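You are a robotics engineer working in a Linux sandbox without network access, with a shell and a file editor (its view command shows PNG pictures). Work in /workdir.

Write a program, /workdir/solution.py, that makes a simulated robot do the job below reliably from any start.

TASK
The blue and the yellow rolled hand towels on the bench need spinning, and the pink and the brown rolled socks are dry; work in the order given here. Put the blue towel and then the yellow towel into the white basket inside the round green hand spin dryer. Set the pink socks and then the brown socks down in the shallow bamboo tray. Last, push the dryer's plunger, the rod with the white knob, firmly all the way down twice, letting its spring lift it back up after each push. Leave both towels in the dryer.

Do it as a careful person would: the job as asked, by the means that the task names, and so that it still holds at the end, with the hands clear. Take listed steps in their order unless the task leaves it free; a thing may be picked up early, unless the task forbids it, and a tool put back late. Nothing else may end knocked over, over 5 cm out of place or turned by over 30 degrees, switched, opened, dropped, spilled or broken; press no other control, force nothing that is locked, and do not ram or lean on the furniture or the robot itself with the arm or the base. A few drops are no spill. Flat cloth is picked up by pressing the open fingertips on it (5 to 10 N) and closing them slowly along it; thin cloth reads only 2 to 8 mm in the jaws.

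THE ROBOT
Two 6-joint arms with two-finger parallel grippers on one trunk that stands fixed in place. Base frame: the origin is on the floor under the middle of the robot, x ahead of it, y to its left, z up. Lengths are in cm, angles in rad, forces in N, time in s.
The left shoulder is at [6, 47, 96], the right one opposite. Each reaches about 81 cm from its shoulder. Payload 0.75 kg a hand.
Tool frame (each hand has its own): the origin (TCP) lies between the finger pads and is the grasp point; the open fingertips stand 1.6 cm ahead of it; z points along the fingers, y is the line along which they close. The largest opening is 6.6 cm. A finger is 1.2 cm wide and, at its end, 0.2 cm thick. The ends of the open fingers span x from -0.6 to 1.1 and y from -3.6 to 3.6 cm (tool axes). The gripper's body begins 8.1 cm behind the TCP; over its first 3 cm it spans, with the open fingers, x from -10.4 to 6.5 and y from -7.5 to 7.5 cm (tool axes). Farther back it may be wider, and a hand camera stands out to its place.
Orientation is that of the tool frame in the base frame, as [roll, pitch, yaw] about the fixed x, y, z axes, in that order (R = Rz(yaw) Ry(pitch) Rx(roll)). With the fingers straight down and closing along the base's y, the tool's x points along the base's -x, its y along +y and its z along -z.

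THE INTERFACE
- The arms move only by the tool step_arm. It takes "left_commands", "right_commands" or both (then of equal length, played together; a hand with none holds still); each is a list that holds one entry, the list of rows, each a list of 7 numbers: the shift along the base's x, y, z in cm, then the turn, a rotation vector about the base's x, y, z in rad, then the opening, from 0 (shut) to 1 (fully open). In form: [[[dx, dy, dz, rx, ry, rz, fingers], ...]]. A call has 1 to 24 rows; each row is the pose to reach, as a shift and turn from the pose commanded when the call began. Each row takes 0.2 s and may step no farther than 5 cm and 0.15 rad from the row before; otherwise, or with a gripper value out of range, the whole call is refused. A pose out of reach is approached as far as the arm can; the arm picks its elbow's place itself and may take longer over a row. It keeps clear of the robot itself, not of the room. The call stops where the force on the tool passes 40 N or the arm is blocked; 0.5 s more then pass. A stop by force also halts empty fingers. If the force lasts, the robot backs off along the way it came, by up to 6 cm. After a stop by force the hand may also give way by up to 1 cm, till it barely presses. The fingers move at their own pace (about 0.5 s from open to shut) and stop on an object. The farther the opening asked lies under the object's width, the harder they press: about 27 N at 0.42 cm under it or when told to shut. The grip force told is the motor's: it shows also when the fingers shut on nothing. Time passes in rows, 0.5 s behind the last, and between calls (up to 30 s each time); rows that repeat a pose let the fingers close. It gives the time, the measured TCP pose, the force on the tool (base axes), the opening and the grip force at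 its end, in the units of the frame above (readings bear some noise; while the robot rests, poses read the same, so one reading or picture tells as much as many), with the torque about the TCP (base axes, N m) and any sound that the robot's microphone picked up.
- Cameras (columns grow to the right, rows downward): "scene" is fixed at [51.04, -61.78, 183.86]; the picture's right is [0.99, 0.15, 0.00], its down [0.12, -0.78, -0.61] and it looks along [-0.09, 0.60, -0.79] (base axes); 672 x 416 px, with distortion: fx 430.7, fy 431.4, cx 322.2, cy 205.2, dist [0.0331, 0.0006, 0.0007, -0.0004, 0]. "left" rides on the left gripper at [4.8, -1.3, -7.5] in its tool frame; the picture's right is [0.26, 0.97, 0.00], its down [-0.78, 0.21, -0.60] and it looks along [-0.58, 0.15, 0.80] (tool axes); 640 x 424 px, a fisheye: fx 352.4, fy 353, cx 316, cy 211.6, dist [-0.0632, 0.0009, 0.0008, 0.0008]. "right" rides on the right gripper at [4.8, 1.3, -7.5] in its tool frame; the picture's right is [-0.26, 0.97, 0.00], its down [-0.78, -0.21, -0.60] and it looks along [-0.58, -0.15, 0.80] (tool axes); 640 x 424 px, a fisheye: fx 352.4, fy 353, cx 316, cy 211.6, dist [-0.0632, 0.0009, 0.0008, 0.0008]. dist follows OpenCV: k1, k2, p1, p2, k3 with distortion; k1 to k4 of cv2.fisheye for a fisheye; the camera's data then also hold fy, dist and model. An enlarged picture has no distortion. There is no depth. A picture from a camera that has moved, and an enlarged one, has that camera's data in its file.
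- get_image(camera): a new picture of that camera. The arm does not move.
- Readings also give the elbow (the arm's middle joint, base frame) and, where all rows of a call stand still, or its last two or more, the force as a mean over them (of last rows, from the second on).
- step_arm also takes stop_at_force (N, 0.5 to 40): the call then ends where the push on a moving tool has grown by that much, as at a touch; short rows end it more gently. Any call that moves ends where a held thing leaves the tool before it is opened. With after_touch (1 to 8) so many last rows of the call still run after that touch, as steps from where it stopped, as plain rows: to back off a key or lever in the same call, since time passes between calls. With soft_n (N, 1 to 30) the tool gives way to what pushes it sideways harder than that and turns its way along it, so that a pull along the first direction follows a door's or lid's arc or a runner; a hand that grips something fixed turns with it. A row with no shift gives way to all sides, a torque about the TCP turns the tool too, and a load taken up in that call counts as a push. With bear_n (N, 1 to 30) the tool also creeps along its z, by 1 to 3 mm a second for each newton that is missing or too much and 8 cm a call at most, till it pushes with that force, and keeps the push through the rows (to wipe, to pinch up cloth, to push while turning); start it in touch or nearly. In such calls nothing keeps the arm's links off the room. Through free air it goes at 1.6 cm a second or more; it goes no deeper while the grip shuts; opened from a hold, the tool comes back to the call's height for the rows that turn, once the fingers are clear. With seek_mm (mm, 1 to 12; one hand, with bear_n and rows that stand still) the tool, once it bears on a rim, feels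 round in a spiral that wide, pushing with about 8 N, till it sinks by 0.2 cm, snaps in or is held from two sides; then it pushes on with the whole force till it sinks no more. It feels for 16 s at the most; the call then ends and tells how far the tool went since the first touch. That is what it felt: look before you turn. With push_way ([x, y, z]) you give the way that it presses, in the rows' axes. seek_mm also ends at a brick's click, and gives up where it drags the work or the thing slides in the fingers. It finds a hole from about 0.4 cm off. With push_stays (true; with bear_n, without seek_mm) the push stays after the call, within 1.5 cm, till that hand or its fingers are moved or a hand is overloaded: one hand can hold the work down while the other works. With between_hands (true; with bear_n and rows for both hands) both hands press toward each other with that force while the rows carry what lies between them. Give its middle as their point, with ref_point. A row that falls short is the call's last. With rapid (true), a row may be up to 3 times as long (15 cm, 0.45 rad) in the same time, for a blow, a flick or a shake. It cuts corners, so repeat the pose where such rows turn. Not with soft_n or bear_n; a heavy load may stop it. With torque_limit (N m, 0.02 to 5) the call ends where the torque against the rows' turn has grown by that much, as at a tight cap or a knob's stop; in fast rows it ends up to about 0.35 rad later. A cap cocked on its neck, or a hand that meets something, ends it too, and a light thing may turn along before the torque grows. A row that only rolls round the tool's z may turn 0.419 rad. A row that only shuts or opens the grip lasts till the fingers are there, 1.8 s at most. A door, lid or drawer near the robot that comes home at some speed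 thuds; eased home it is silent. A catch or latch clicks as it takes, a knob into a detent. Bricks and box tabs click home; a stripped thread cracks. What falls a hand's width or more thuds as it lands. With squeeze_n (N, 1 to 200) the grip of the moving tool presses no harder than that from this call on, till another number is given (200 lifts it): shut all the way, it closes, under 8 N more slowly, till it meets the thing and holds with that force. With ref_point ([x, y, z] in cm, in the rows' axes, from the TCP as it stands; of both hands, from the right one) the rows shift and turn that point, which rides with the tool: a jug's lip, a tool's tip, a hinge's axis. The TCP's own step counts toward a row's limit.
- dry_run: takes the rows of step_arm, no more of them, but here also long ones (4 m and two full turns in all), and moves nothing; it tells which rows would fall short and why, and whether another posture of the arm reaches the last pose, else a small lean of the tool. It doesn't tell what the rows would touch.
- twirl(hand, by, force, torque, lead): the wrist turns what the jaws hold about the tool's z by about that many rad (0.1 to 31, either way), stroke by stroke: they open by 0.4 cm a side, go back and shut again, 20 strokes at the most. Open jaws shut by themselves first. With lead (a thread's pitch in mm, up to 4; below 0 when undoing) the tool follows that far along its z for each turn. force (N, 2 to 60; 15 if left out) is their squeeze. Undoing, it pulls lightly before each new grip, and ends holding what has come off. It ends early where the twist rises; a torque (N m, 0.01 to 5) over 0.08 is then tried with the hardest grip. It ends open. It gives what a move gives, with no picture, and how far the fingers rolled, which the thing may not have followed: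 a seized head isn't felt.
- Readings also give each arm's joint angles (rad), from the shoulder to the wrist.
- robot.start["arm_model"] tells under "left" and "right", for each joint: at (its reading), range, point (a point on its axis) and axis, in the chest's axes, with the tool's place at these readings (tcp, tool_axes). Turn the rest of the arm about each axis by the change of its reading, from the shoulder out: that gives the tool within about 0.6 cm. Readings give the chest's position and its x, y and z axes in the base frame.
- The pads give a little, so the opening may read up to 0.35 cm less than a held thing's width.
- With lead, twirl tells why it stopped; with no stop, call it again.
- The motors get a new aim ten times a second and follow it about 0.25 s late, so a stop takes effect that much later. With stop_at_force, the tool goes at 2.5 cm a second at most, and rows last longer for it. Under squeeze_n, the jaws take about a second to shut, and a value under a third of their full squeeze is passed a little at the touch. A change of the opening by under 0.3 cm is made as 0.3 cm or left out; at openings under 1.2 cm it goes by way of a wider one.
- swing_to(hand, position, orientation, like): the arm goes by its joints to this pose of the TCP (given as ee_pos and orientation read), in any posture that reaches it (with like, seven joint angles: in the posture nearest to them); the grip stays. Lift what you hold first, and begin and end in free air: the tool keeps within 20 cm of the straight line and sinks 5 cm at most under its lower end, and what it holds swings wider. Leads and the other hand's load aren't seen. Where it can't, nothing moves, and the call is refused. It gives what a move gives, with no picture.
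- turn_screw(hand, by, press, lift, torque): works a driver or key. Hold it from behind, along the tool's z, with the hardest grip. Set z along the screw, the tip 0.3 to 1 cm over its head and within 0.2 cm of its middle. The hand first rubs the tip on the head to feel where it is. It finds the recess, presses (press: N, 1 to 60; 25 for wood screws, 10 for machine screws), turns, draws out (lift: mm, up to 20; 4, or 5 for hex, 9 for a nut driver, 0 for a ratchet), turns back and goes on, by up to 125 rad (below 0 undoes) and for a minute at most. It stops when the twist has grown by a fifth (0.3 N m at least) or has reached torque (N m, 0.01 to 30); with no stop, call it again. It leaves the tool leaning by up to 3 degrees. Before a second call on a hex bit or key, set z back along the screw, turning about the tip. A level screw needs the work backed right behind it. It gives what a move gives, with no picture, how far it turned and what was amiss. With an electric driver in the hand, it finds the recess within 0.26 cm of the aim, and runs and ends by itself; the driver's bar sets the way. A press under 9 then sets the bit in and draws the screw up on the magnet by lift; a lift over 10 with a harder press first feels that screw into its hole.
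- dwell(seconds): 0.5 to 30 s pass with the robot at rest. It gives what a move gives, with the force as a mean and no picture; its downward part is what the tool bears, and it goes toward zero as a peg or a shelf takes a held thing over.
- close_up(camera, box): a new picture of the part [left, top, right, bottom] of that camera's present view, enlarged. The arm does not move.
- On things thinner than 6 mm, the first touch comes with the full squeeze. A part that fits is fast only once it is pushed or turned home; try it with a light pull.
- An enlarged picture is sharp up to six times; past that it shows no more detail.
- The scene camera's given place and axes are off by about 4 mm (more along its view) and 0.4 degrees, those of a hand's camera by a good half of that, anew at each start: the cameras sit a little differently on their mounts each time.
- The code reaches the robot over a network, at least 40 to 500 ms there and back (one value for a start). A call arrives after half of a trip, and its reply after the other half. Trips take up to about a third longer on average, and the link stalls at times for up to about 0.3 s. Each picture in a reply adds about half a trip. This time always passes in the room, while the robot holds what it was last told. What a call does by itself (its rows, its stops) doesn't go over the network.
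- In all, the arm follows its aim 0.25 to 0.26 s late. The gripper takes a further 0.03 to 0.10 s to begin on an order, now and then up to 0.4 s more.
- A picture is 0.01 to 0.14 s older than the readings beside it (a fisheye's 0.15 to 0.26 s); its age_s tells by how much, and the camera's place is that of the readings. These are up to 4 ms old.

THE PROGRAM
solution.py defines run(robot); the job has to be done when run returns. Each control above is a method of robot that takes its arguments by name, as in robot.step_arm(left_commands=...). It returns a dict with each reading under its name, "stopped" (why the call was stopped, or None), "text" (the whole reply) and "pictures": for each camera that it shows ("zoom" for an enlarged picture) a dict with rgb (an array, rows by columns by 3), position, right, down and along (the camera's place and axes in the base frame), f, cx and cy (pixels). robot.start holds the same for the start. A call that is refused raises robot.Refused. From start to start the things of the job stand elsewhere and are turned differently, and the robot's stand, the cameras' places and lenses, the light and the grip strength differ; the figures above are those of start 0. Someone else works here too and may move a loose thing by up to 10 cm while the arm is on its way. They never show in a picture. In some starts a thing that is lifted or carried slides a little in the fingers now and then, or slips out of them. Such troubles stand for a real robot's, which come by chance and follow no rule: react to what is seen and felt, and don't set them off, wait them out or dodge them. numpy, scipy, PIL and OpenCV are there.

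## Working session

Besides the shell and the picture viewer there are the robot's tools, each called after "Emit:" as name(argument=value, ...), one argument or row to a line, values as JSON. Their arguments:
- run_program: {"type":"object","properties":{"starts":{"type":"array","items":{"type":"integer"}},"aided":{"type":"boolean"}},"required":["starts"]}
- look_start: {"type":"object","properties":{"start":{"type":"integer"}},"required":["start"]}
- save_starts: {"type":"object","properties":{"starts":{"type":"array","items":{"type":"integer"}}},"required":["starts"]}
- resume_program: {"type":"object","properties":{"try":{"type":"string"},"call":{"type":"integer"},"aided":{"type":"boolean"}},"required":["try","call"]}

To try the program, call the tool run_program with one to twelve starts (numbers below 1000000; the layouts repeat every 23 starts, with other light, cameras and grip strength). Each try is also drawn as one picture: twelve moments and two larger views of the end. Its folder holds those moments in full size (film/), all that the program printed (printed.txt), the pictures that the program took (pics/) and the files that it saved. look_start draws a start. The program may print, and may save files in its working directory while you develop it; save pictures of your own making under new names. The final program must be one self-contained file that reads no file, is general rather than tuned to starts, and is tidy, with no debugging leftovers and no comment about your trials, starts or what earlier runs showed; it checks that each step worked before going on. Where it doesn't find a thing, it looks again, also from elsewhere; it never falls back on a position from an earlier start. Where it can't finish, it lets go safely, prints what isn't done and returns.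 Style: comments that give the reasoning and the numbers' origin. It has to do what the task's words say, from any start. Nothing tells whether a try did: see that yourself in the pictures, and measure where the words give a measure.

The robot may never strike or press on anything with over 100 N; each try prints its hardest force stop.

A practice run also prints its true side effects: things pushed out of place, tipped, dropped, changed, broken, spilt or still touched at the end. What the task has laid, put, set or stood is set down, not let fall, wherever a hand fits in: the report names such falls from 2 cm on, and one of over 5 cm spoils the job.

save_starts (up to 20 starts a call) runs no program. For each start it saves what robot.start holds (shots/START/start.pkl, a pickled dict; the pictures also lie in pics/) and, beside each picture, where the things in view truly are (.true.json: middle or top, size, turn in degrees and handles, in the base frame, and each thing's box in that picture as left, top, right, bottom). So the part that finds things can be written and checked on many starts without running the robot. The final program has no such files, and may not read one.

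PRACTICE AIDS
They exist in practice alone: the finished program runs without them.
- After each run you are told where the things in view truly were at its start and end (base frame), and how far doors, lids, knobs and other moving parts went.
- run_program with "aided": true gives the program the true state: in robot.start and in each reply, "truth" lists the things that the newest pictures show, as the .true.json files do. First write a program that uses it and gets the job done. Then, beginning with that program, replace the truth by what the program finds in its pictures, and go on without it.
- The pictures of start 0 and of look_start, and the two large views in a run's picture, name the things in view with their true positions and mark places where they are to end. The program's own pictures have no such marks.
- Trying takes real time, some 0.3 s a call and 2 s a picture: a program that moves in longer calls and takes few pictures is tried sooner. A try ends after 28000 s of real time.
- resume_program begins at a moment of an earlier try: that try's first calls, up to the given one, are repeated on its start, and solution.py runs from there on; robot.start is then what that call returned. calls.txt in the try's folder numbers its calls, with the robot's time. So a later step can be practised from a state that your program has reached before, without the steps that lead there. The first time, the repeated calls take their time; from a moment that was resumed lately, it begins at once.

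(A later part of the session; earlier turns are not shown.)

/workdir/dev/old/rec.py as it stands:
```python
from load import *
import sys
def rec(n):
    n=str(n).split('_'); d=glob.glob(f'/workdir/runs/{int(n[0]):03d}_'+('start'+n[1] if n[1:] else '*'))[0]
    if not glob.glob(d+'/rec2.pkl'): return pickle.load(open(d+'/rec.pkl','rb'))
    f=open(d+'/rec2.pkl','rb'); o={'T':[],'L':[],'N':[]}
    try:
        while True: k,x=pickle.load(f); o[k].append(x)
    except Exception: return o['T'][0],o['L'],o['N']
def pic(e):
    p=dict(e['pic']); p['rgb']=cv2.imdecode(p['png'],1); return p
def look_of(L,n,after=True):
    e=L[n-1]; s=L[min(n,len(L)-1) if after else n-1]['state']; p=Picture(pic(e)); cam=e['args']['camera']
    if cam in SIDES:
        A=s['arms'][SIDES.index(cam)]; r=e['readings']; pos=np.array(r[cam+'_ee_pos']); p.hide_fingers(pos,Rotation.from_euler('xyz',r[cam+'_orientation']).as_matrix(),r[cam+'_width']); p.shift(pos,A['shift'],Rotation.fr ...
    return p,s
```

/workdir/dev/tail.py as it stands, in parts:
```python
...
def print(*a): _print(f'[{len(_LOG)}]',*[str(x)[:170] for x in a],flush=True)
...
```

```bash
cd /workdir/dev; cat t29.py; cat o1.txt | cut -c1-220 | head -130
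```

```text
# grasp statistics
from rec import *
import os
for d in sorted(glob.glob('/workdir/runs/0*')):
    name=d.split('/')[-1]
    if int(name[:3])<int(sys.argv[1]) or not os.path.exists(d+'/rec2.pkl'): continue
    run=f"{int(name[:3])}_{name.split('start')[1]}"; T0,L,N=rec(run)
    for k,e in enumerate(L):
        if e['stack'][-2:]==['pick','set_fingers']:
            sd='left' if 'left_commands' in e['args'] else 'right'; A=e['state']['arms'][SIDES.index(sd)]; c=A['colour']
            v=[x[2] for x in N if x[1]=='plan_grasp' and x[0]<e['n']][-1]
            ws=[]; fall=None
            for j in range(k,len(L)):
                B=L[j]['state']['arms'][SIDES.index(sd)]
                if L[j]['stack'][-2:]==['lay_down','set_fingers']:
                    tr=[t for t in L[j-1]['truth'] or [] if t['name'].startswith('rolled')]
                    if tr:
                        t=min(tr,key=lambda t:np.linalg.norm(np.array(t['centre'])-B['pose'][0])); tr2=[t for t in L[min(j+1,len(L)-1)]['truth'] or [] if t['name'].startswith('rolled')]
                        t2=min(tr2,key=lambda u:np.linalg.norm(np.array(u['centre'])-t['centre'])); fall=t['centre'][2]-t2['centre'][2]
                    break
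                if B['colour']!=c: break
                ws.append(L[j]['readings'][sd+'_width'])
            print(f"{run} {e['n']} {c[:2]} {sd[0]} c{v['cost']:.1f} sk,le,of,ri,pi",' '.join(f'{x:.2f}' for x in v['values']),f"dz {A['pose'][0][2]-v['shut'][0][2]:.1f} shz {A['shift'][2]:.1f} w {ws[0]:.2f} {ws[1]:.2f} {ws[-1]:.2f} g{e['readings'][sd+'_grasp_force']:.0f}",'fall',fall and round(fall,1))
13_0 11 bl r c1.3 sk,le,of,ri,pi -0.07 0.20 0.31 0.36 -0.69 dz -0.1 shz -0.1 w 1.65 1.50 1.48 g13 fall 1.4
13_0 33 ye l c0.2 sk,le,of,ri,pi 0.00 -0.01 0.19 0.19 -0.38 dz -0.1 shz -0.7 w 1.44 1.41 1.43 g14 fall 0.2
13_0 89 ye r c2.0 sk,le,of,ri,pi 0.05 -0.19 1.02 0.27 -0.96 dz -0.0 shz 0.4 w 1.73 1.65 1.65 g13 fall 0.8
13_0 111 pi l c0.0 sk,le,of,ri,pi 0.00 -0.02 0.07 0.21 -0.01 dz -0.2 shz -0.3 w 2.68 2.26 2.26 g11 fall 0.0
13_0 138 br l c0.0 sk,le,of,ri,pi -0.00 -0.00 -0.00 0.21 -0.00 dz -0.2 shz -0.1 w 2.55 2.30 2.30 g13 fall 0.1
13_10 11 bl r c1.6 sk,le,of,ri,pi -0.08 0.27 -0.03 0.56 -0.35 dz -0.2 shz -0.3 w 1.33 1.26 1.29 g14 fall 0.6
13_10 34 ye l c1.2 sk,le,of,ri,pi 0.01 -0.10 0.55 0.20 -0.85 dz 0.1 shz 0.4 w 1.70 1.52 1.52 g14 fall 0.2
13_10 50 ye r c0.2 sk,le,of,ri,pi 0.01 -0.05 0.16 0.21 -0.33 dz -0.2 shz -0.4 w 1.37 1.29 1.18 g14 fall 0.5
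13_10 74 pi l c0.0 sk,le,of,ri,pi -0.00 0.02 -0.03 0.20 0.03 dz -0.3 shz 0.0 w 2.59 2.11 2.11 g12 fall 1.1
13_10 104 br l c0.0 sk,le,of,ri,pi 0.00 0.00 0.00 0.20 0.00 dz 0.1 shz 0.9 w 2.70 2.22 2.22 g12 fall 1.1
13_11 11 bl l c0.1 sk,le,of,ri,pi -0.02 0.08 0.29 0.22 -0.21 dz -0.2 shz 0.2 w 1.52 1.33 1.33 g13 fall 0.9
13_11 33 ye l c3.1 sk,le,of,ri,pi 0.06 0.51 -0.04 0.75 0.30 dz -0.4 shz -0.0 w 1.48 1.29 1.22 g13 fall 0.3
13_11 49 ye l c0.8 sk,le,of,ri,pi 0.01 -0.21 -0.27 0.41 -0.06 dz -0.2 shz 0.1 w 1.44 1.29 1.29 g12 fall 0.5
13_11 70 pi l c0.0 sk,le,of,ri,pi 0.00 0.00 0.00 0.20 0.00 dz -0.3 shz -0.4 w 2.66 2.36 2.24 g12 fall 0.4
13_11 89 br l c0.0 sk,le,of,ri,pi 0.00 -0.00 -0.01 0.20 0.00 dz -0.1 shz 0.2 w 2.70 2.39 2.39 g12 fall 0.5
13_13 11 bl l c0.0 sk,le,of,ri,pi -0.00 0.01 0.01 0.20 0.00 dz -0.3 shz 0.2 w 1.51 1.22 1.22 g12 fall 0.3
13_13 29 bl r c1.1 sk,le,of,ri,pi 0.04 -0.14 0.57 0.21 -0.76 dz -0.3 shz 0.3 w 1.68 1.38 1.36 g12 fall 1.0
13_13 49 ye l c0.3 sk,le,of,ri,pi 0.02 -0.09 0.36 0.25 -0.39 dz -0.1 shz -0.4 w 1.58 1.28 1.27 g12 fall 0.3
13_13 65 ye r c1.6 sk,le,of,ri,pi 0.00 -0.10 0.67 0.20 -0.89 dz -0.2 shz 0.1 w 1.72 1.44 1.44 g12 fall 0.6
13_13 88 pi l c0.0 sk,le,of,ri,pi -0.00 -0.00 -0.02 0.20 -0.00 dz -0.1 shz 0.0 w 2.66 2.21 2.21 g12 fall 0.3
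13_13 107 br l c0.0 sk,le,of,ri,pi 0.00 -0.00 0.01 0.20 0.00 dz -0.3 shz 0.3 w 2.69 2.20 2.20 g12 fall 0.6
13_16 11 bl r c2.0 sk,le,of,ri,pi -0.09 0.29 0.08 0.51 -0.63 dz 0.1 shz 0.7 w 1.37 1.29 1.29 g14 fall 0.3
13_16 37 ye l c0.7 sk,le,of,ri,pi -0.02 0.11 0.35 0.23 -0.65 dz -0.2 shz 0.0 w 1.56 1.41 1.37 g14 fall 0.1
13_16 53 ye r c1.6 sk,le,of,ri,pi -0.01 -0.07 0.85 0.23 -0.96 dz 0.1 shz -0.5 w 1.75 1.48 1.48 g13 fall 0.9
13_16 75 pi l c0.0 sk,le,of,ri,pi -0.00 -0.00 -0.00 0.20 0.00 dz -0.0 shz -0.1 w 2.55 2.20 2.20 g12 fall 0.6
13_16 94 br l c0.0 sk,le,of,ri,pi 0.00 0.00 -0.01 0.20 0.00 dz -0.4 shz 0.2 w 2.62 2.32 2.28 g13 fall 0.7
13_17 11 bl l c0.2 sk,le,of,ri,pi 0.00 -0.05 0.17 0.21 -0.20 dz -0.4 shz -0.2 w 1.49 1.27 1.27 g13 fall 0.9
13_17 43 bl r c1.6 sk,le,of,ri,pi 0.00 0.04 0.70 0.22 -0.95 dz 0.3 shz -0.9 w 1.78 1.46 1.49 g12 fall 0.7
13_17 72 ye l c1.0 sk,le,of,ri,pi -0.00 0.11 1.13 0.23 -0.66 dz -0.2 shz -0.3 w 1.62 1.43 1.43 g13 fall 0.1
13_17 89 ye r c1.5 sk,le,of,ri,pi 0.01 -0.10 0.75 0.21 -0.92 dz -0.2 shz -1.0 w 1.84 1.51 1.49 g11 fall 0.8
13_17 111 pi l c0.0 sk,le,of,ri,pi -0.00 0.01 -0.01 0.21 -0.04 dz -0.4 shz -0.5 w 2.65 2.19 2.19 g12 fall 0.0
13_17 130 br l c0.0 sk,le,of,ri,pi 0.00 -0.00 0.00 0.20 -0.00 dz -0.2 shz 0.1 w 2.67 2.92 2.21 g12 fall 0.2
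14_21 14 bl l c0.2 sk,le,of,ri,pi -0.02 0.12 0.52 0.30 -0.03 dz -0.2 shz 0.3 w 1.50 1.26 1.26 g13 fall 1.4
14_21 49 ye l c0.3 sk,le,of,ri,pi 0.00 0.05 0.30 0.21 -0.43 dz 0.1 shz 0.1 w 1.50 1.40 1.36 g14 fall 0.4
14_21 71 pi l c0.0 sk,le,of,ri,pi 0.00 -0.00 -0.01 0.20 -0.00 dz -0.3 shz 0.1 w 2.69 2.24 2.20 g11 fall 0.4
14_21 91 br l c0.0 sk,le,of,ri,pi 0.00 -0.00 -0.01 0.20 -0.01 dz -0.5 shz 0.4 w 2.62 2.27 2.27 g13 fall 1.0
14_22 23 bl r c0.8 sk,le,of,ri,pi -0.04 0.21 0.21 0.50 -0.30 dz -0.1 shz 0.0 w 1.50 1.26 1.24 g12 fall 0.3
14_22 44 ye l c2.6 sk,le,of,ri,pi -0.13 0.15 -1.37 0.42 0.84 dz -0.1 shz -0.6 w 1.54 1.27 1.26 g12 fall 0.0
14_22 60 ye r c0.6 sk,le,of,ri,pi -0.02 0.11 0.21 0.22 -0.50 dz 0.0 shz -0.2 w 1.54 1.36 1.33 g13 fall 0.1
14_22 82 pi l c0.0 sk,le,of,ri,pi -0.00 0.00 0.01 0.20 -0.01 dz -0.2 shz -0.5 w 2.53 2.13 2.13 g12 fall 0.2
14_22 101 br l c0.0 sk,le,of,ri,pi 0.00 -0.00 -0.00 0.20 -0.00 dz -0.2 shz -0.5 w 2.56 2.08 2.10 g12 fall 0.1
14_24 11 bl r c0.7 sk,le,of,ri,pi -0.05 0.18 -0.02 0.43 -0.34 dz 0.0 shz 0.5 w 1.40 1.30 1.22 g14 fall 0.4
14_24 34 ye l c1.3 sk,le,of,ri,pi -0.04 0.25 -0.26 0.39 0.72 dz -0.0 shz -0.8 w 1.15 0.86 0.76 g13 fall 0.0
14_24 50 ye r c0.5 sk,le,of,ri,pi -0.00 -0.03 0.26 0.19 -0.54 dz 0.2 shz -0.6 w 1.55 1.30 1.26 g12 fall 0.2
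14_24 79 pi l c0.0 sk,le,of,ri,pi -0.00 0.00 -0.01 0.20 -0.00 dz -0.2 shz -0.7 w 2.45 1.94 1.94 g12 fall 0.0
14_24 99 br l c0.0 sk,le,of,ri,pi -0.00 0.00 -0.00 0.20 -0.00 dz -0.2 shz -0.5 w 2.45 2.09 2.09 g13 fall 0.2
14_25 11 bl r c0.5 sk,le,of,ri,pi -0.02 0.16 0.05 0.45 -0.25 dz 0.0 shz 0.7 w 1.55 1.27 1.25 g12 fall 0.5
14_25 34 ye l c1.1 sk,le,of,ri,pi -0.00 0.01 0.53 0.20 -0.80 dz -0.0 shz -0.2 w 1.76 1.38 1.37 g12 fall 0.0
14_25 50 ye r c0.1 sk,le,of,ri,pi -0.00 0.02 0.07 0.20 -0.25 dz 0.0 shz -0.2 w 1.49 1.20 1.20 g12 fall 0.0
14_25 71 pi l c0.0 sk,le,of,ri,pi -0.00 0.00 -0.01 0.20 -0.00 dz -0.1 shz -0.1 w 2.66 2.10 2.09 g12 fall 0.1
14_25 90 br l c0.0 sk,le,of,ri,pi -0.00 -0.00 0.00 0.20 -0.00 dz -0.1 shz 0.4 w 2.68 2.22 2.22 g13 fall 0.9
14_26 11 bl l c0.0 sk,le,of,ri,pi -0.00 0.00 -0.00 0.20 0.00 dz -0.4 shz -0.3 w 1.54 1.35 1.30 g12 fall 0.5
14_26 29 bl r c0.4 sk,le,of,ri,pi -0.00 0.01 0.27 0.20 -0.46 dz 0.0 shz -0.2 w 1.59 1.38 1.35 g13 fall 0.5
14_26 50 ye l c0.4 sk,le,of,ri,pi -0.00 -0.04 0.25 0.21 -0.51 dz 0.2 shz -0.8 w 1.51 1.27 1.30 g12 fall 0.0
14_26 66 ye r c0.3 sk,le,of,ri,pi 0.01 -0.08 0.21 0.23 -0.38 dz 0.1 shz -0.4 w 1.38 1.19 1.22 g12 fall 0.0
14_26 87 pi l c0.0 sk,le,of,ri,pi 0.00 -0.00 -0.01 0.20 0.00 dz 0.2 shz -0.3 w 2.40 2.05 2.05 g13 fall -0.1
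14_26 106 br l c0.0 sk,le,of,ri,pi 0.00 -0.00 0.01 0.20 -0.00 dz -0.2 shz -0.1 w 2.57 2.16 2.13 g12 fall 0.9
14_29 11 bl r c0.1 sk,le,of,ri,pi -0.00 0.07 0.05 0.19 -0.21 dz -0.4 shz -0.1 w 1.48 1.25 1.25 g12 fall 0.7
14_29 33 ye l c0.1 sk,le,of,ri,pi -0.00 0.00 0.08 0.21 -0.22 dz -0.5 shz -0.8 w 1.48 1.28 1.28 g13 fall 0.1
14_29 49 ye r c0.1 sk,le,of,ri,pi -0.00 0.05 0.16 0.20 -0.24 dz -0.3 shz -0.5 w 1.51 1.33 1.28 g13 fall 0.4
14_29 70 pi l c0.0 sk,le,of,ri,pi 0.00 0.00 -0.01 0.20 -0.00 dz -0.2 shz -0.3 w 2.61 2.23 2.20 g12 fall 0.9
14_29 89 br l c0.0 sk,le,of,ri,pi -0.00 0.00 -0.00 0.20 0.00 dz -0.3 shz -0.1 w 2.61 2.20 2.20 g12 fall 0.7
14_30 11 bl r c0.1 sk,le,of,ri,pi -0.00 0.01 0.08 0.20 -0.19 dz -0.1 shz 0.1 w 1.50 1.25 1.28 g12 fall 0.5
14_30 47 ye l c1.6 sk,le,of,ri,pi -0.07 -0.18 0.05 0.34 -0.83 dz 0.2 shz 0.3 w 1.72 1.39 1.34 g11 fall 0.3
14_30 69 ye r c0.1 sk,le,of,ri,pi -0.00 0.08 0.04 0.22 -0.24 dz -0.3 shz -0.9 w 1.45 1.23 1.23 g12 fall 0.2
14_30 90 pi l c0.3 sk,le,of,ri,pi -0.03 -0.05 -0.54 0.20 0.02 dz -0.3 shz -0.5 w 2.62 2.09 2.09 g12 fall 0.1
14_30 110 br l c0.0 sk,le,of,ri,pi -0.00 0.00 -0.01 0.20 -0.00 dz -0.3 shz 0.3 w 2.64 2.31 2.31 g13 fall 1.0
14_32 11 bl r c0.0 sk,le,of,ri,pi -0.00 -0.00 -0.02 0.20 0.01 dz -0.2 shz -0.1 w 1.54 1.34 1.32 g13 fall 0.7
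14_32 31 ye r c4.5 sk,le,of,ri,pi -0.13 0.46 1.73 0.77 -0.69 dz -0.1 shz -0.2 w 1.52 1.30 1.28 g13 fall 0.4
14_32 54 pi l c0.0 sk,le,of,ri,pi 0.00 -0.00 -0.01 0.20 -0.00 dz -0.3 shz -0.2 w 2.75 2.20 2.20 g11 fall 0.6
14_32 82 br l c0.0 sk,le,of,ri,pi 0.00 0.00 -0.01 0.20 0.00 dz -0.2 shz -0.1 w 2.66 2.27 2.22 g12 fall 0.4
14_35 11 bl r c2.1 sk,le,of,ri,pi 0.03 0.40 0.03 0.69 0.10 dz 0.4 shz -0.7 w 1.01 0.72 0.70 g14 fall 0.1
14_35 34 ye l c2.4 sk,le,of,ri,pi -0.10 -0.42 0.01 0.59 0.47 dz 0.1 shz -0.7 w 1.28 0.87 0.87 g14 fall 0.1
14_35 50 ye r c0.1 sk,le,of,ri,pi -0.00 -0.03 0.15 0.21 -0.30 dz -0.5 shz -0.8 w 1.45 1.45 1.45 g14 fall 0.3
14_35 78 pi l c0.1 sk,le,of,ri,pi 0.02 -0.05 0.82 0.22 0.01 dz -0.3 shz -0.0 w 2.73 2.29 2.29 g12 fall 0.5
14_35 98 br l c0.0 sk,le,of,ri,pi 0.00 0.02 -0.01 0.20 0.01 dz -0.2 shz -0.1 w 2.58 2.35 2.32 g12 fall 1.0
14_35 119 pi l c0.0 sk,le,of,ri,pi 0.00 -0.00 -0.00 0.20 0.02 dz 0.2 shz -0.3 w 2.55 2.32 2.32 g12 fall 0.9
15_35 19 bl r c0.3 sk,le,of,ri,pi -0.02 0.16 0.07 0.37 -0.12 dz -0.2 shz -0.5 w 1.45 1.25 1.25 g13 fall 0.5
15_35 41 ye l c2.4 sk,le,of,ri,pi -0.10 -0.42 0.04 0.59 0.48 dz 0.1 shz -0.7 w 1.30 1.22 1.22 g14 fall -0.1
15_35 58 ye r c0.1 sk,le,of,ri,pi -0.00 0.02 0.13 0.20 -0.25 dz -0.3 shz -0.7 w 1.36 1.36 1.36 g14 fall 0.0
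15_35 80 pi l c0.0 sk,le,of,ri,pi 0.00 0.00 0.00 0.20 0.00 dz -0.4 shz -0.1 w 2.61 2.38 2.38 g12 fall 0.8
15_35 100 br l c0.0 sk,le,of,ri,pi 0.00 0.02 -0.00 0.20 0.01 dz -0.3 shz -0.1 w 2.58 2.32 2.32 g12 fall 1.1
15_50 13 bl r c0.2 sk,le,of,ri,pi 0.00 -0.07 0.12 0.21 -0.30 dz -0.3 shz -0.3 w 1.57 1.29 1.26 g12 fall 0.7
15_50 36 ye l c0.4 sk,le,of,ri,pi -0.00 0.03 0.28 0.19 -0.48 dz 0.1 shz -0.6 w 1.20 1.18 1.20 g16 fall 0.1
15_50 53 ye r c0.1 sk,le,of,ri,pi 0.00 -0.04 0.13 0.21 -0.27 dz -0.1 shz -0.7 w 1.57 1.29 1.29 g13 fall 0.1
15_50 74 pi l c0.0 sk,le,of,ri,pi -0.00 0.00 0.01 0.20 -0.00 dz -0.1 shz -0.9 w 2.44 2.07 2.07 g12 fall 0.1
15_50 93 br l c0.0 sk,le,of,ri,pi -0.00 -0.00 0.01 0.20 -0.00 dz -0.1 shz -0.1 w 2.55 2.21 2.13 g13 fall 0.5
15_51 11 bl r c0.0 sk,le,of,ri,pi -0.00 -0.00 0.02 0.20 -0.01 dz -0.2 shz -0.7 w 1.52 1.25 1.25 g11 fall 0.8
15_51 32 ye r c5.9 sk,le,of,ri,pi 0.13 0.66 -2.59 0.60 0.86 dz -0.3 shz -0.4 w 0.90 0.75 0.00 g14 fall None
15_51 48 ye r c0.1 sk,le,of,ri,pi -0.01 -0.12 -0.06 0.27 0.11 dz 0.1 shz -1.1 w 1.23 1.00 1.00 g14 fall 0.3
15_51 71 pi l c0.0 sk,le,of,ri,pi -0.00 0.04 -0.03 0.21 0.06 dz -0.4 shz -0.3 w 2.60 2.27 2.27 g12 fall 0.9
15_51 91 br l c0.0 sk,le,of,ri,pi 0.00 -0.00 -0.00 0.20 0.00 dz -0.1 shz 0.4 w 2.58 2.35 2.35 g13 fall 1.6
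15_53 11 bl r c0.1 sk,le,of,ri,pi 0.00 0.02 0.10 0.21 -0.20 dz -0.5 shz 0.1 w 1.49 1.27 1.25 g12 fall 0.9
15_53 34 ye l c3.5 sk,le,of,ri,pi -0.06 -0.25 -0.03 0.33 -0.92 dz 0.3 shz 0.4 w 1.73 1.39 1.39 g12 fall 0.0
15_53 50 ye r c0.1 sk,le,of,ri,pi 0.00 -0.05 0.06 0.20 -0.17 dz -0.6 shz -0.6 w 1.63 1.32 1.32 g11 fall 0.2
15_53 71 pi l c0.1 sk,le,of,ri,pi -0.02 -0.05 -0.32 0.21 0.02 dz -0.0 shz -0.1 w 2.59 2.14 2.11 g12 fall 0.0
15_53 91 br l c0.0 sk,le,of,ri,pi 0.00 -0.00 0.01 0.20 0.00 dz -0.3 shz 0.6 w 2.78 2.30 2.28 g12 fall 1.0
15_54 11 bl r c0.1 sk,le,of,ri,pi 0.00 -0.06 0.02 0.20 -0.17 dz -0.3 shz 0.0 w 1.50 1.22 1.23 g12 fall 0.1
15_54 33 ye l c0.1 sk,le,of,ri,pi 0.00 -0.05 0.12 0.20 -0.27 dz 0.1 shz -1.1 w 1.25 1.18 1.18 g15 fall 0.1
15_54 49 ye r c0.1 sk,le,of,ri,pi 0.00 -0.03 0.07 0.20 -0.25 dz -0.3 shz -0.2 w 1.46 1.26 1.26 g14 fall 0.1
15_54 77 pi l c0.0 sk,le,of,ri,pi 0.00 -0.01 0.02 0.20 -0.02 dz -0.3 shz -0.7 w 2.48 2.02 2.02 g12 fall 0.3
15_54 96 br l c0.0 sk,le,of,ri,pi 0.00 0.00 0.01 0.20 -0.00 dz -0.2 shz -0.4 w 2.62 2.06 2.05 g12 fall 0.6
15_60 11 bl r c0.0 sk,le,of,ri,pi 0.00 -0.00 0.00 0.21 -0.00 dz -0.3 shz -1.0 w 1.44 1.24 1.24 g13 fall 0.3
15_60 30 ye r c0.1 sk,le,of,ri,pi 0.01 -0.02 0.18 0.20 -0.30 dz -0.4 shz -1.2 w 1.45 1.26 1.28 g13 fall 0.0
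15_60 53 pi l c0.0 sk,le,of,ri,pi 0.00 0.01 0.02 0.20 -0.01 dz -0.1 shz -0.6 w 2.33 1.93 1.90 g12 fall 0.0
15_60 72 br l c0.0 sk,le,of,ri,pi -0.00 -0.00 0.01 0.20 0.00 dz -0.4 shz -0.0 w 2.63 2.23 2.23 g12 fall 0.8
15_61 19 bl r c0.0 sk,le,of,ri,pi -0.00 0.01 0.01 0.20 -0.02 dz -0.3 shz -0.7 w 1.53 1.36 1.36 g13 fall 0.4
15_61 39 ye r c1.3 sk,le,of,ri,pi 0.00 -0.08 1.09 0.23 -0.81 dz 0.2 shz -0.1 w 1.43 1.43 1.43 g14 fall 0.4
15_61 62 pi l c0.0 sk,le,of,ri,pi -0.00 -0.00 -0.01 0.20 -0.00 dz -0.2 shz -0.7 w 2.48 2.24 2.18 g12 fall 0.1
15_61 81 br l c0.0 sk,le,of,ri,pi 0.00 0.00 -0.01 0.20 0.00 dz -0.6 shz -0.1 w 2.62 2.41 2.41 g12 fall 1.0
15_64 11 bl r c2.4 sk,le,of,ri,pi -0.06 0.35 -0.81 0.70 -0.50 dz -0.0 shz 0.3 w 1.50 1.29 1.26 g12 fall 0.8
15_64 34 ye l c0.0 sk,le,of,ri,pi 0.00 0.03 0.05 0.20 -0.07 dz -0.5 shz -0.1 w 1.46 1.34 1.33 g13 fall 0.3
15_64 52 ye r c0.6 sk,le,of,ri,pi 0.03 -0.12 0.25 0.25 -0.58 dz 0.0 shz -0.4 w 1.33 1.24 1.22 g14 fall 0.1
15_64 73 pi l c0.0 sk,le,of,ri,pi 0.00 -0.01 0.05 0.20 0.01 dz -0.5 shz -0.2 w 2.65 2.24 2.23 g12 fall 0.9
15_64 92 br l c0.0 sk,le,of,ri,pi 0.00 0.00 0.00 0.20 -0.00 dz -0.3 shz -0.0 w 2.62 2.19 2.19 g12 fall 0.7
15_65 12 bl r c1.5 sk,le,of,ri,pi -0.02 0.15 0.67 0.23 -0.88 dz 0.1 shz 0.0 w 1.73 1.47 1.46 g13 fall 0.7
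15_65 40 ye l c0.2 sk,le,of,ri,pi -0.01 -0.03 -0.31 0.19 -0.20 dz -0.5 shz -0.9 w 1.43 1.29 1.29 g14 fall 0.1
15_65 56 ye r c0.5 sk,le,of,ri,pi -0.01 0.01 0.28 0.19 -0.56 dz 0.1 shz -0.6 w 1.43 1.33 1.33 g15 fall 0.3
15_65 77 pi l c0.0 sk,le,of,ri,pi -0.00 0.00 0.01 0.20 -0.00 dz -0.2 shz -0.7 w 2.30 2.02 1.94 g14 fall 0.1
15_65 96 br l c0.0 sk,le,of,ri,pi -0.00 0.00 0.02 0.20 0.00 dz -0.3 shz 0.2 w 2.59 2.20 2.18 g12 fall 2.1
15_66 19 bl r c0.1 sk,le,of,ri,pi -0.02 0.07 0.27 0.22 -0.22 dz -0.3 shz -0.5 w 1.40 1.30 1.30 g14 fall 0.2
```

```bash
cd /workdir/dev; cat > t30.py <<'E'
import numpy as np,re
R=[]
for l in open('o1.txt'):
    p=l.split()
    if len(p)<20: continue
    R.append((p[2],p[3],*map(float,p[6:11]),float(p[12]),float(p[14]),float(p[16]),float(p[17]),p[-1]))
for name,sel in (('sock',lambda r:r[0] in('pi','br')),('towel upright',lambda r:r[0] in('bl','ye') and abs(r[3])<0.13),('towel lean',lambda r:r[0] in('bl','ye') and abs(r[3])>=0.13)):
    S=[r for r in R if sel(r)]
    A=np.array([[1,r[7],r[8],r[6]**2,r[5]] for r in S]); 
    if name=='sock': A=A[:,:3]
    for k in (9,10):
        y=np.array([r[k] for r in S]); c,*_=np.linalg.lstsq(A,y,rcond=None); res=y-A@c
        se=np.sqrt(np.diag(np.linalg.pinv(A.T@A)))*res.std()
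        print(name,len(S),'1,dz,shz,pitch2,rise',c.round(2),se.round(2),res.std().round(2))
    F=[(r[7],r[8],float(r[-1])) for r in S if r[-1]!='None']; F=np.array(F)
    c,*_=np.linalg.lstsq(np.c_[np.ones(len(F)),F[:,:2]],F[:,2],rcond=None); print('  fall',c.round(2), 'shz mean/std',F[:,1].mean().round(2),F[:,1].std().round(2))
E
python3 t30.py
```

```text
sock 49 1,dz,shz,pitch2,rise [ 2.58 -0.17  0.18] [0.02 0.06 0.03] 0.07
sock 49 1,dz,shz,pitch2,rise [ 2.21 -0.17  0.19] [0.03 0.12 0.05] 0.13
  fall [ 0.53 -0.67  0.77] shz mean/std -0.13 0.36
towel upright 50 1,dz,shz,pitch2,rise [ 1.51 -0.22  0.06  0.41 -0.48] [0.13 0.07 0.03 0.05 0.6 ] 0.09
towel upright 50 1,dz,shz,pitch2,rise [ 1.42 -0.16  0.04  0.32 -0.84] [0.09 0.05 0.02 0.04 0.41] 0.06
  fall [ 0.44 -0.15  0.25] shz mean/std -0.41 0.4
towel lean 22 1,dz,shz,pitch2,rise [ 1.66 -0.04  0.22  0.11 -0.49] [0.15 0.17 0.07 0.13 0.25] 0.16
towel lean 22 1,dz,shz,pitch2,rise [ 1.41 -0.2   0.26  0.09 -0.41] [0.15 0.18 0.08 0.13 0.25] 0.16
  fall [ 0.42 -0.77  0.3 ] shz mean/std -0.04 0.47
```

```bash
cd /workdir/dev; rm -rf src_v4; cp -r src src_v4; cat t10.py; cat rec.py; cat t26.py; python3 r.py 15_66 40 75 | cut -c1-200
```

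```text
# offline planning of the whole job on true places
from load import *
import sys,time
class R:
    class Refused(Exception): pass
def setq(job,arm,q):
    m=-1 if arm.side=='left' else 1
    job.link.readings[f'{arm.side}_joint angles']=np.insert(q*[m,1,1,m,1,m],2,0)
def mg(arm,body,pose,ob,skipload=True):
    q,b=body.joints_for(*pose); g=ob.gaps(body.centres(q),body.radii); k=body.part>0
    return f'(b{b:.1f} r{min(g[0].min(),9):.1f} l{min(g[1].min(),9):.1f} f{min(g[2][k].min(),9):.1f} e{q[2]:.1f})'
def go(job,arm,pose,q=None):
    q=arm.joints_at(pose) if q is None else q; ob=job.bench.obstacles(arm); t=time.time(); path,ov=plan_route(arm.body(),arm.joints,q,ob); b=arm.body()
    g=ob.gaps(b.centres(path),b.radii); setq(job,arm,q); L=np.linalg.norm(np.diff(forward(arm.side,path)[0],axis=0),axis=1).sum()
    k=np.unravel_index(g[0].argmin(),g[0].shape); return f'>[{g[0].min():.1f}@{k[0]}s{k[1]},{g[1].min():.1f} OV{ov:.1f} L{L:.0f}]' if ov>0 or g[0].min()<1.2 or L>80 else '>'
for i in map(int,sys.argv[1:]):
    r=R(); r.start=dict(start(i)); job=Job(r); B=job.bench; T=truth(i)
    B.tub=T['tub']; B.tray=np.array([*T['tray'][:2],np.pi/2]); B.plunger_votes[int(round(np.degrees(bearing(T['knob'].centre-T['tub'].centre))))%360]=1
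    B.rolls={c:T[c] for c in ROLL_SIZE}; B.unsure=set(); B.note_free_stretch()
    for c in ROLL_SIZE:
      job.relay_cost=RELAY_COST
      for leg in range(3):
        t0=time.time(); o=f'{i} {c[:2]} '
        try:
            arm,g=job.choose_grasp(c); d=np.degrees(g.values)
            o+=f'{time.time()-t0:.0f}s {arm.side[0]} c{g.cost:.0f} k{d[0]:.0f} l{d[1]:.0f} p{d[4]:.0f} o{g.values[2]:.1f} u{g.values[3]:.1f}'+mg(arm,Body(arm,6.6),g.pose,B.obstacles(without=c))
            oth=job.other(arm)
            if not oth.at_home: o+=go(job,oth,None,oth.home)
            o+=go(job,arm,g.hover); arm.colour,arm.hold=c,g.hold; job.link.readings[arm.side+'_width']=1.5
            s=B.site(c); p=plan_release(arm,c,arm.hold,s,B.obstacles()); kind='put'
            if p.cost>min(job.relayed,HOPELESS):
                rl=plan_relay(arm,job.taker,c,arm.hold,B.between,B.obstacles())
                if rl.cost<HOPELESS and job.relayed+rl.cost<p.cost: kind=f'RELAY({p.cost:.0f})'; p=rl; s=B.between; job.relay_cost*=4
            d=np.degrees(p.values)
            o+=f' |{kind} c{p.cost:.0f} {p.values[0]:.0f},{p.values[1]:.0f} l{d[3]:.0f} p{d[4]:.0f}'+mg(arm,Body(arm,release_width(c)),p.pose,B.obstacles())
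            e=plan_entry(arm,p,s.entry,B.obstacles()); o+=go(job,arm,e)+go(job,arm,p.above)
            B.rolls[c]=p.roll; arm.colour=None; job.link.readings[arm.side+'_width']=release_width(c); o+=go(job,arm,e)
            if kind=='put':
                v=plan_view(arm,s.middle,B.tub,B.obstacles()); o+=f' view c{v.cost:.0f} {np.degrees(np.arccos(-v.ray[2])):.0f}'+go(job,arm,v.pose)
        except Setback as e:
            o+=f' SETBACK {e}'
            for a in job.arms: a.colour=None
            B.rolls.pop(c)
            B.unsure.add(c)
        print(o.replace('  ',' '),flush=True)
        if c in B.unsure or B.in_place(c): break
from load import *
import sys
def rec(n):
    n=str(n).split('_'); d=glob.glob(f'/workdir/runs/{int(n[0]):03d}_'+('start'+n[1] if n[1:] else '*'))[0]
    if not glob.glob(d+'/rec2.pkl'): return pickle.load(open(d+'/rec.pkl','rb'))
    f=open(d+'/rec2.pkl','rb'); o={'T':[],'L':[],'N':[]}
    try:
        while True: k,x=pickle.load(f); o[k].append(x)
    except Exception: return o['T'][0],o['L'],o['N']
def pic(e):
    p=dict(e['pic']); p['rgb']=cv2.imdecode(p['png'],1); return p
def look_of(L,n,after=True):
    e=L[n-1]; s=L[min(n,len(L)-1) if after else n-1]['state']; p=Picture(pic(e)); cam=e['args']['camera']
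    if cam in SIDES:
        A=s['arms'][SIDES.index(cam)]; r=e['readings']; pos=np.array(r[cam+'_ee_pos']); p.hide_fingers(pos,Rotation.from_euler('xyz',r[cam+'_orientation']).as_matrix(),r[cam+'_width']); p.shift(pos,A['shift'],Rotation.from_matrix(A['twist']).as_rotvec())
    return p,s
def dpic(d):
    p=Picture(pic(d)); cam=d['cam']
    if cam in SIDES:
        A=d['state']['arms'][SIDES.index(cam)]; r=d['readings']; pos=np.array(r[cam+'_ee_pos']); p.hide_fingers(pos,Rotation.from_euler('xyz',r[cam+'_orientation']).as_matrix(),r[cam+'_width']); p.shift(pos,A['shift'],Rotation.from_matrix(A['twist']).as_rotvec())
    return p
from rec import *
T0,L,N=rec(sys.argv[1]); colour=sys.argv[2]
for n in map(int,sys.argv[3:]):
    picture,s=look_of(L,n,False); tub=standing_tub(s['tub']); expected=Cylinder(*s['rolls'][colour],*ROLL_SIZE[colour])
    print(n,'expected',expected.centre,np.degrees(bearing(expected.axis)),'cam',picture.origin)
    for mask, middle in picture.blobs(colour, 60):
        floor = floor_under(picture, middle, tub)
        guess = picture.on_level(middle, floor + ROLL_SIZE[colour][0])
        area = mask.sum() * np.linalg.norm(guess - picture.origin) ** 2 / picture.focal.prod()
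        starts = [(*guess[:2], angle) for angle in np.arange(4) * np.pi / 4 if in_work_area(guess) and 5 < area < 110]
        if expected is not None and (starts or expected.ray_gap(picture.origin, picture.rays([middle]))[0] < 0):
            starts.insert(0, (*expected.centre[:2], bearing(expected.axis)))
        rays = picture.outline(mask, hiders_of(colour), middle) if starts else []
        print('  blob',mask.sum(),'area',round(area),'rays',len(rays))
        if len(rays) < 15: continue
        for start in starts:
            p, cost = robust_fit(lambda p, s: np.append(soften(lying_roll(colour, p, p[2], floor).ray_gap(picture.origin, rays), s), 0.03 * (p - start)[:2]), start, (1.0, 0.2))
            roll = lying_roll(colour, p, p[2], floor)
            sh = outline_shares(picture, roll, mask)
            print('     ',p,np.array(sh),round(3*cost/len(rays),2))
40 95s travel/travel_to/travel rx20 at 43.2 -67.0 106.5 w6.6 F -14 14 -8
41 95s inspect/look/hand_picture r shift -0.3 -0.1 0.1 twist -1.8 0.5 1.6
42 102s travel/travel_to/travel rx22 at 41.3 2.6 109.4 w6.6 F -14 -18 -8
43 102s inspect/look/hand_picture r shift -0.3 -0.1 -0.2 twist 0.1 -0.7 1.3 ye(68.1 -14.7) pi(37.2 -1.6) br(44.2 22.2)
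44 106s travel/travel_to/travel rx7 at 53.0 -7.4 104.6 w6.6 F -16 -20 -7
45 106s inspect/look/hand_picture r shift -0.2 0.2 -0.2 twist -0.8 0.7 1.5 ye(68.1 -14.7)
46 110s travel/travel_to/travel rx11 at 49.7 -37.8 114.2 w6.6 F 1 1 -9
47 110s inspect/look/hand_picture r shift -0.4 0.0 0.2 twist -0.3 1.0 1.0 ye(68.2 -14.5) bl(42.6 -46.7) unsure=
48 110s locate/glance/scene_picture
49 121s travel/travel_to/travel rx15 at 56.6 -20.8 106.2 w6.6 F -1 -0 4
50 125s travel/travel_to/travel rx14 at 59.0 -10.6 92.8 w6.6 F 3 4 5
51 125s look_again/look/hand_picture r shift -0.6 0.3 0.0 twist -1.4 0.1 1.1 ye(68.5 -14.5)
52 125s look_again/look/hand_picture r shift -0.6 0.3 0.0 twist -1.4 0.1 1.1 unsure=ye
53 127s _run_code/recover/set_fingers lx1 at 29.2 47.7 116.2 w6.6 F 1 1 -0
54 128s _run_code/recover/set_fingers rx1 at 58.8 -10.3 92.4 w6.6 F 1 2 5
55 129s _run_code/recover/move_to rx1 at 58.8 -10.3 92.4 w6.6 F 0 2 5
56 129s locate/glance/scene_picture ye(68.1 -14.6) unsure=
57 134s travel/travel_to/travel rx3 at 58.9 -10.7 92.8 w6.6 F 0 -2 -8
58 134s look_again/look/hand_picture r shift -0.5 0.3 0.0 twist -1.4 0.2 1.1 unsure=ye
59 135s _run_code/recover/set_fingers lx1 at 29.2 47.7 116.2 w6.6 F 2 0 0
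60 136s _run_code/recover/set_fingers rx1 at 59.0 -10.8 92.8 w6.6 F 1 1 -8
61 137s _run_code/recover/move_to rx1 at 59.0 -10.8 93.0 w6.6 F 6 6 -7
62 137s locate/glance/scene_picture ye(68.0 -14.6) unsure=
63 142s travel/travel_to/travel rx1 at 58.7 -11.0 93.1 w6.6 F 17 19 -6
64 142s look_again/look/hand_picture r shift -0.5 0.3 0.0 twist -1.4 0.2 1.1 unsure=ye
65 144s _run_code/recover/set_fingers lx1 at 29.2 47.7 116.2 w6.6 F 1 1 0
66 144s _run_code/recover/set_fingers rx1 at 58.7 -11.0 93.1 w6.6 F 14 17 -6
67 145s _run_code/recover/move_to rx1 at 58.7 -11.0 93.1 w6.6 F 14 17 -6
68 145s locate/glance/scene_picture ye(68.0 -14.6) unsure=
69 152s travel/travel_to/travel rx2 at 58.7 -10.7 93.9 w6.6 F -13 -18 2
70 152s look_again/look/hand_picture r shift -0.5 0.3 0.0 twist -1.4 0.2 1.1 unsure=ye
71 153s _run_code/recover/set_fingers lx1 at 29.2 47.7 116.2 w6.6 F 0 0 1
72 154s _run_code/recover/set_fingers rx1 at 58.7 -10.7 93.9 w6.6 F -13 -16 2
73 154s _run_code/recover/move_to rx1 at 58.7 -10.6 94.0 w6.6 F -12 -15 2
74 154s locate/glance/scene_picture unsure=
75 160s travel/travel_to/travel rx2 at 58.8 -11.1 93.6 w6.6 F -2 -4 3
```

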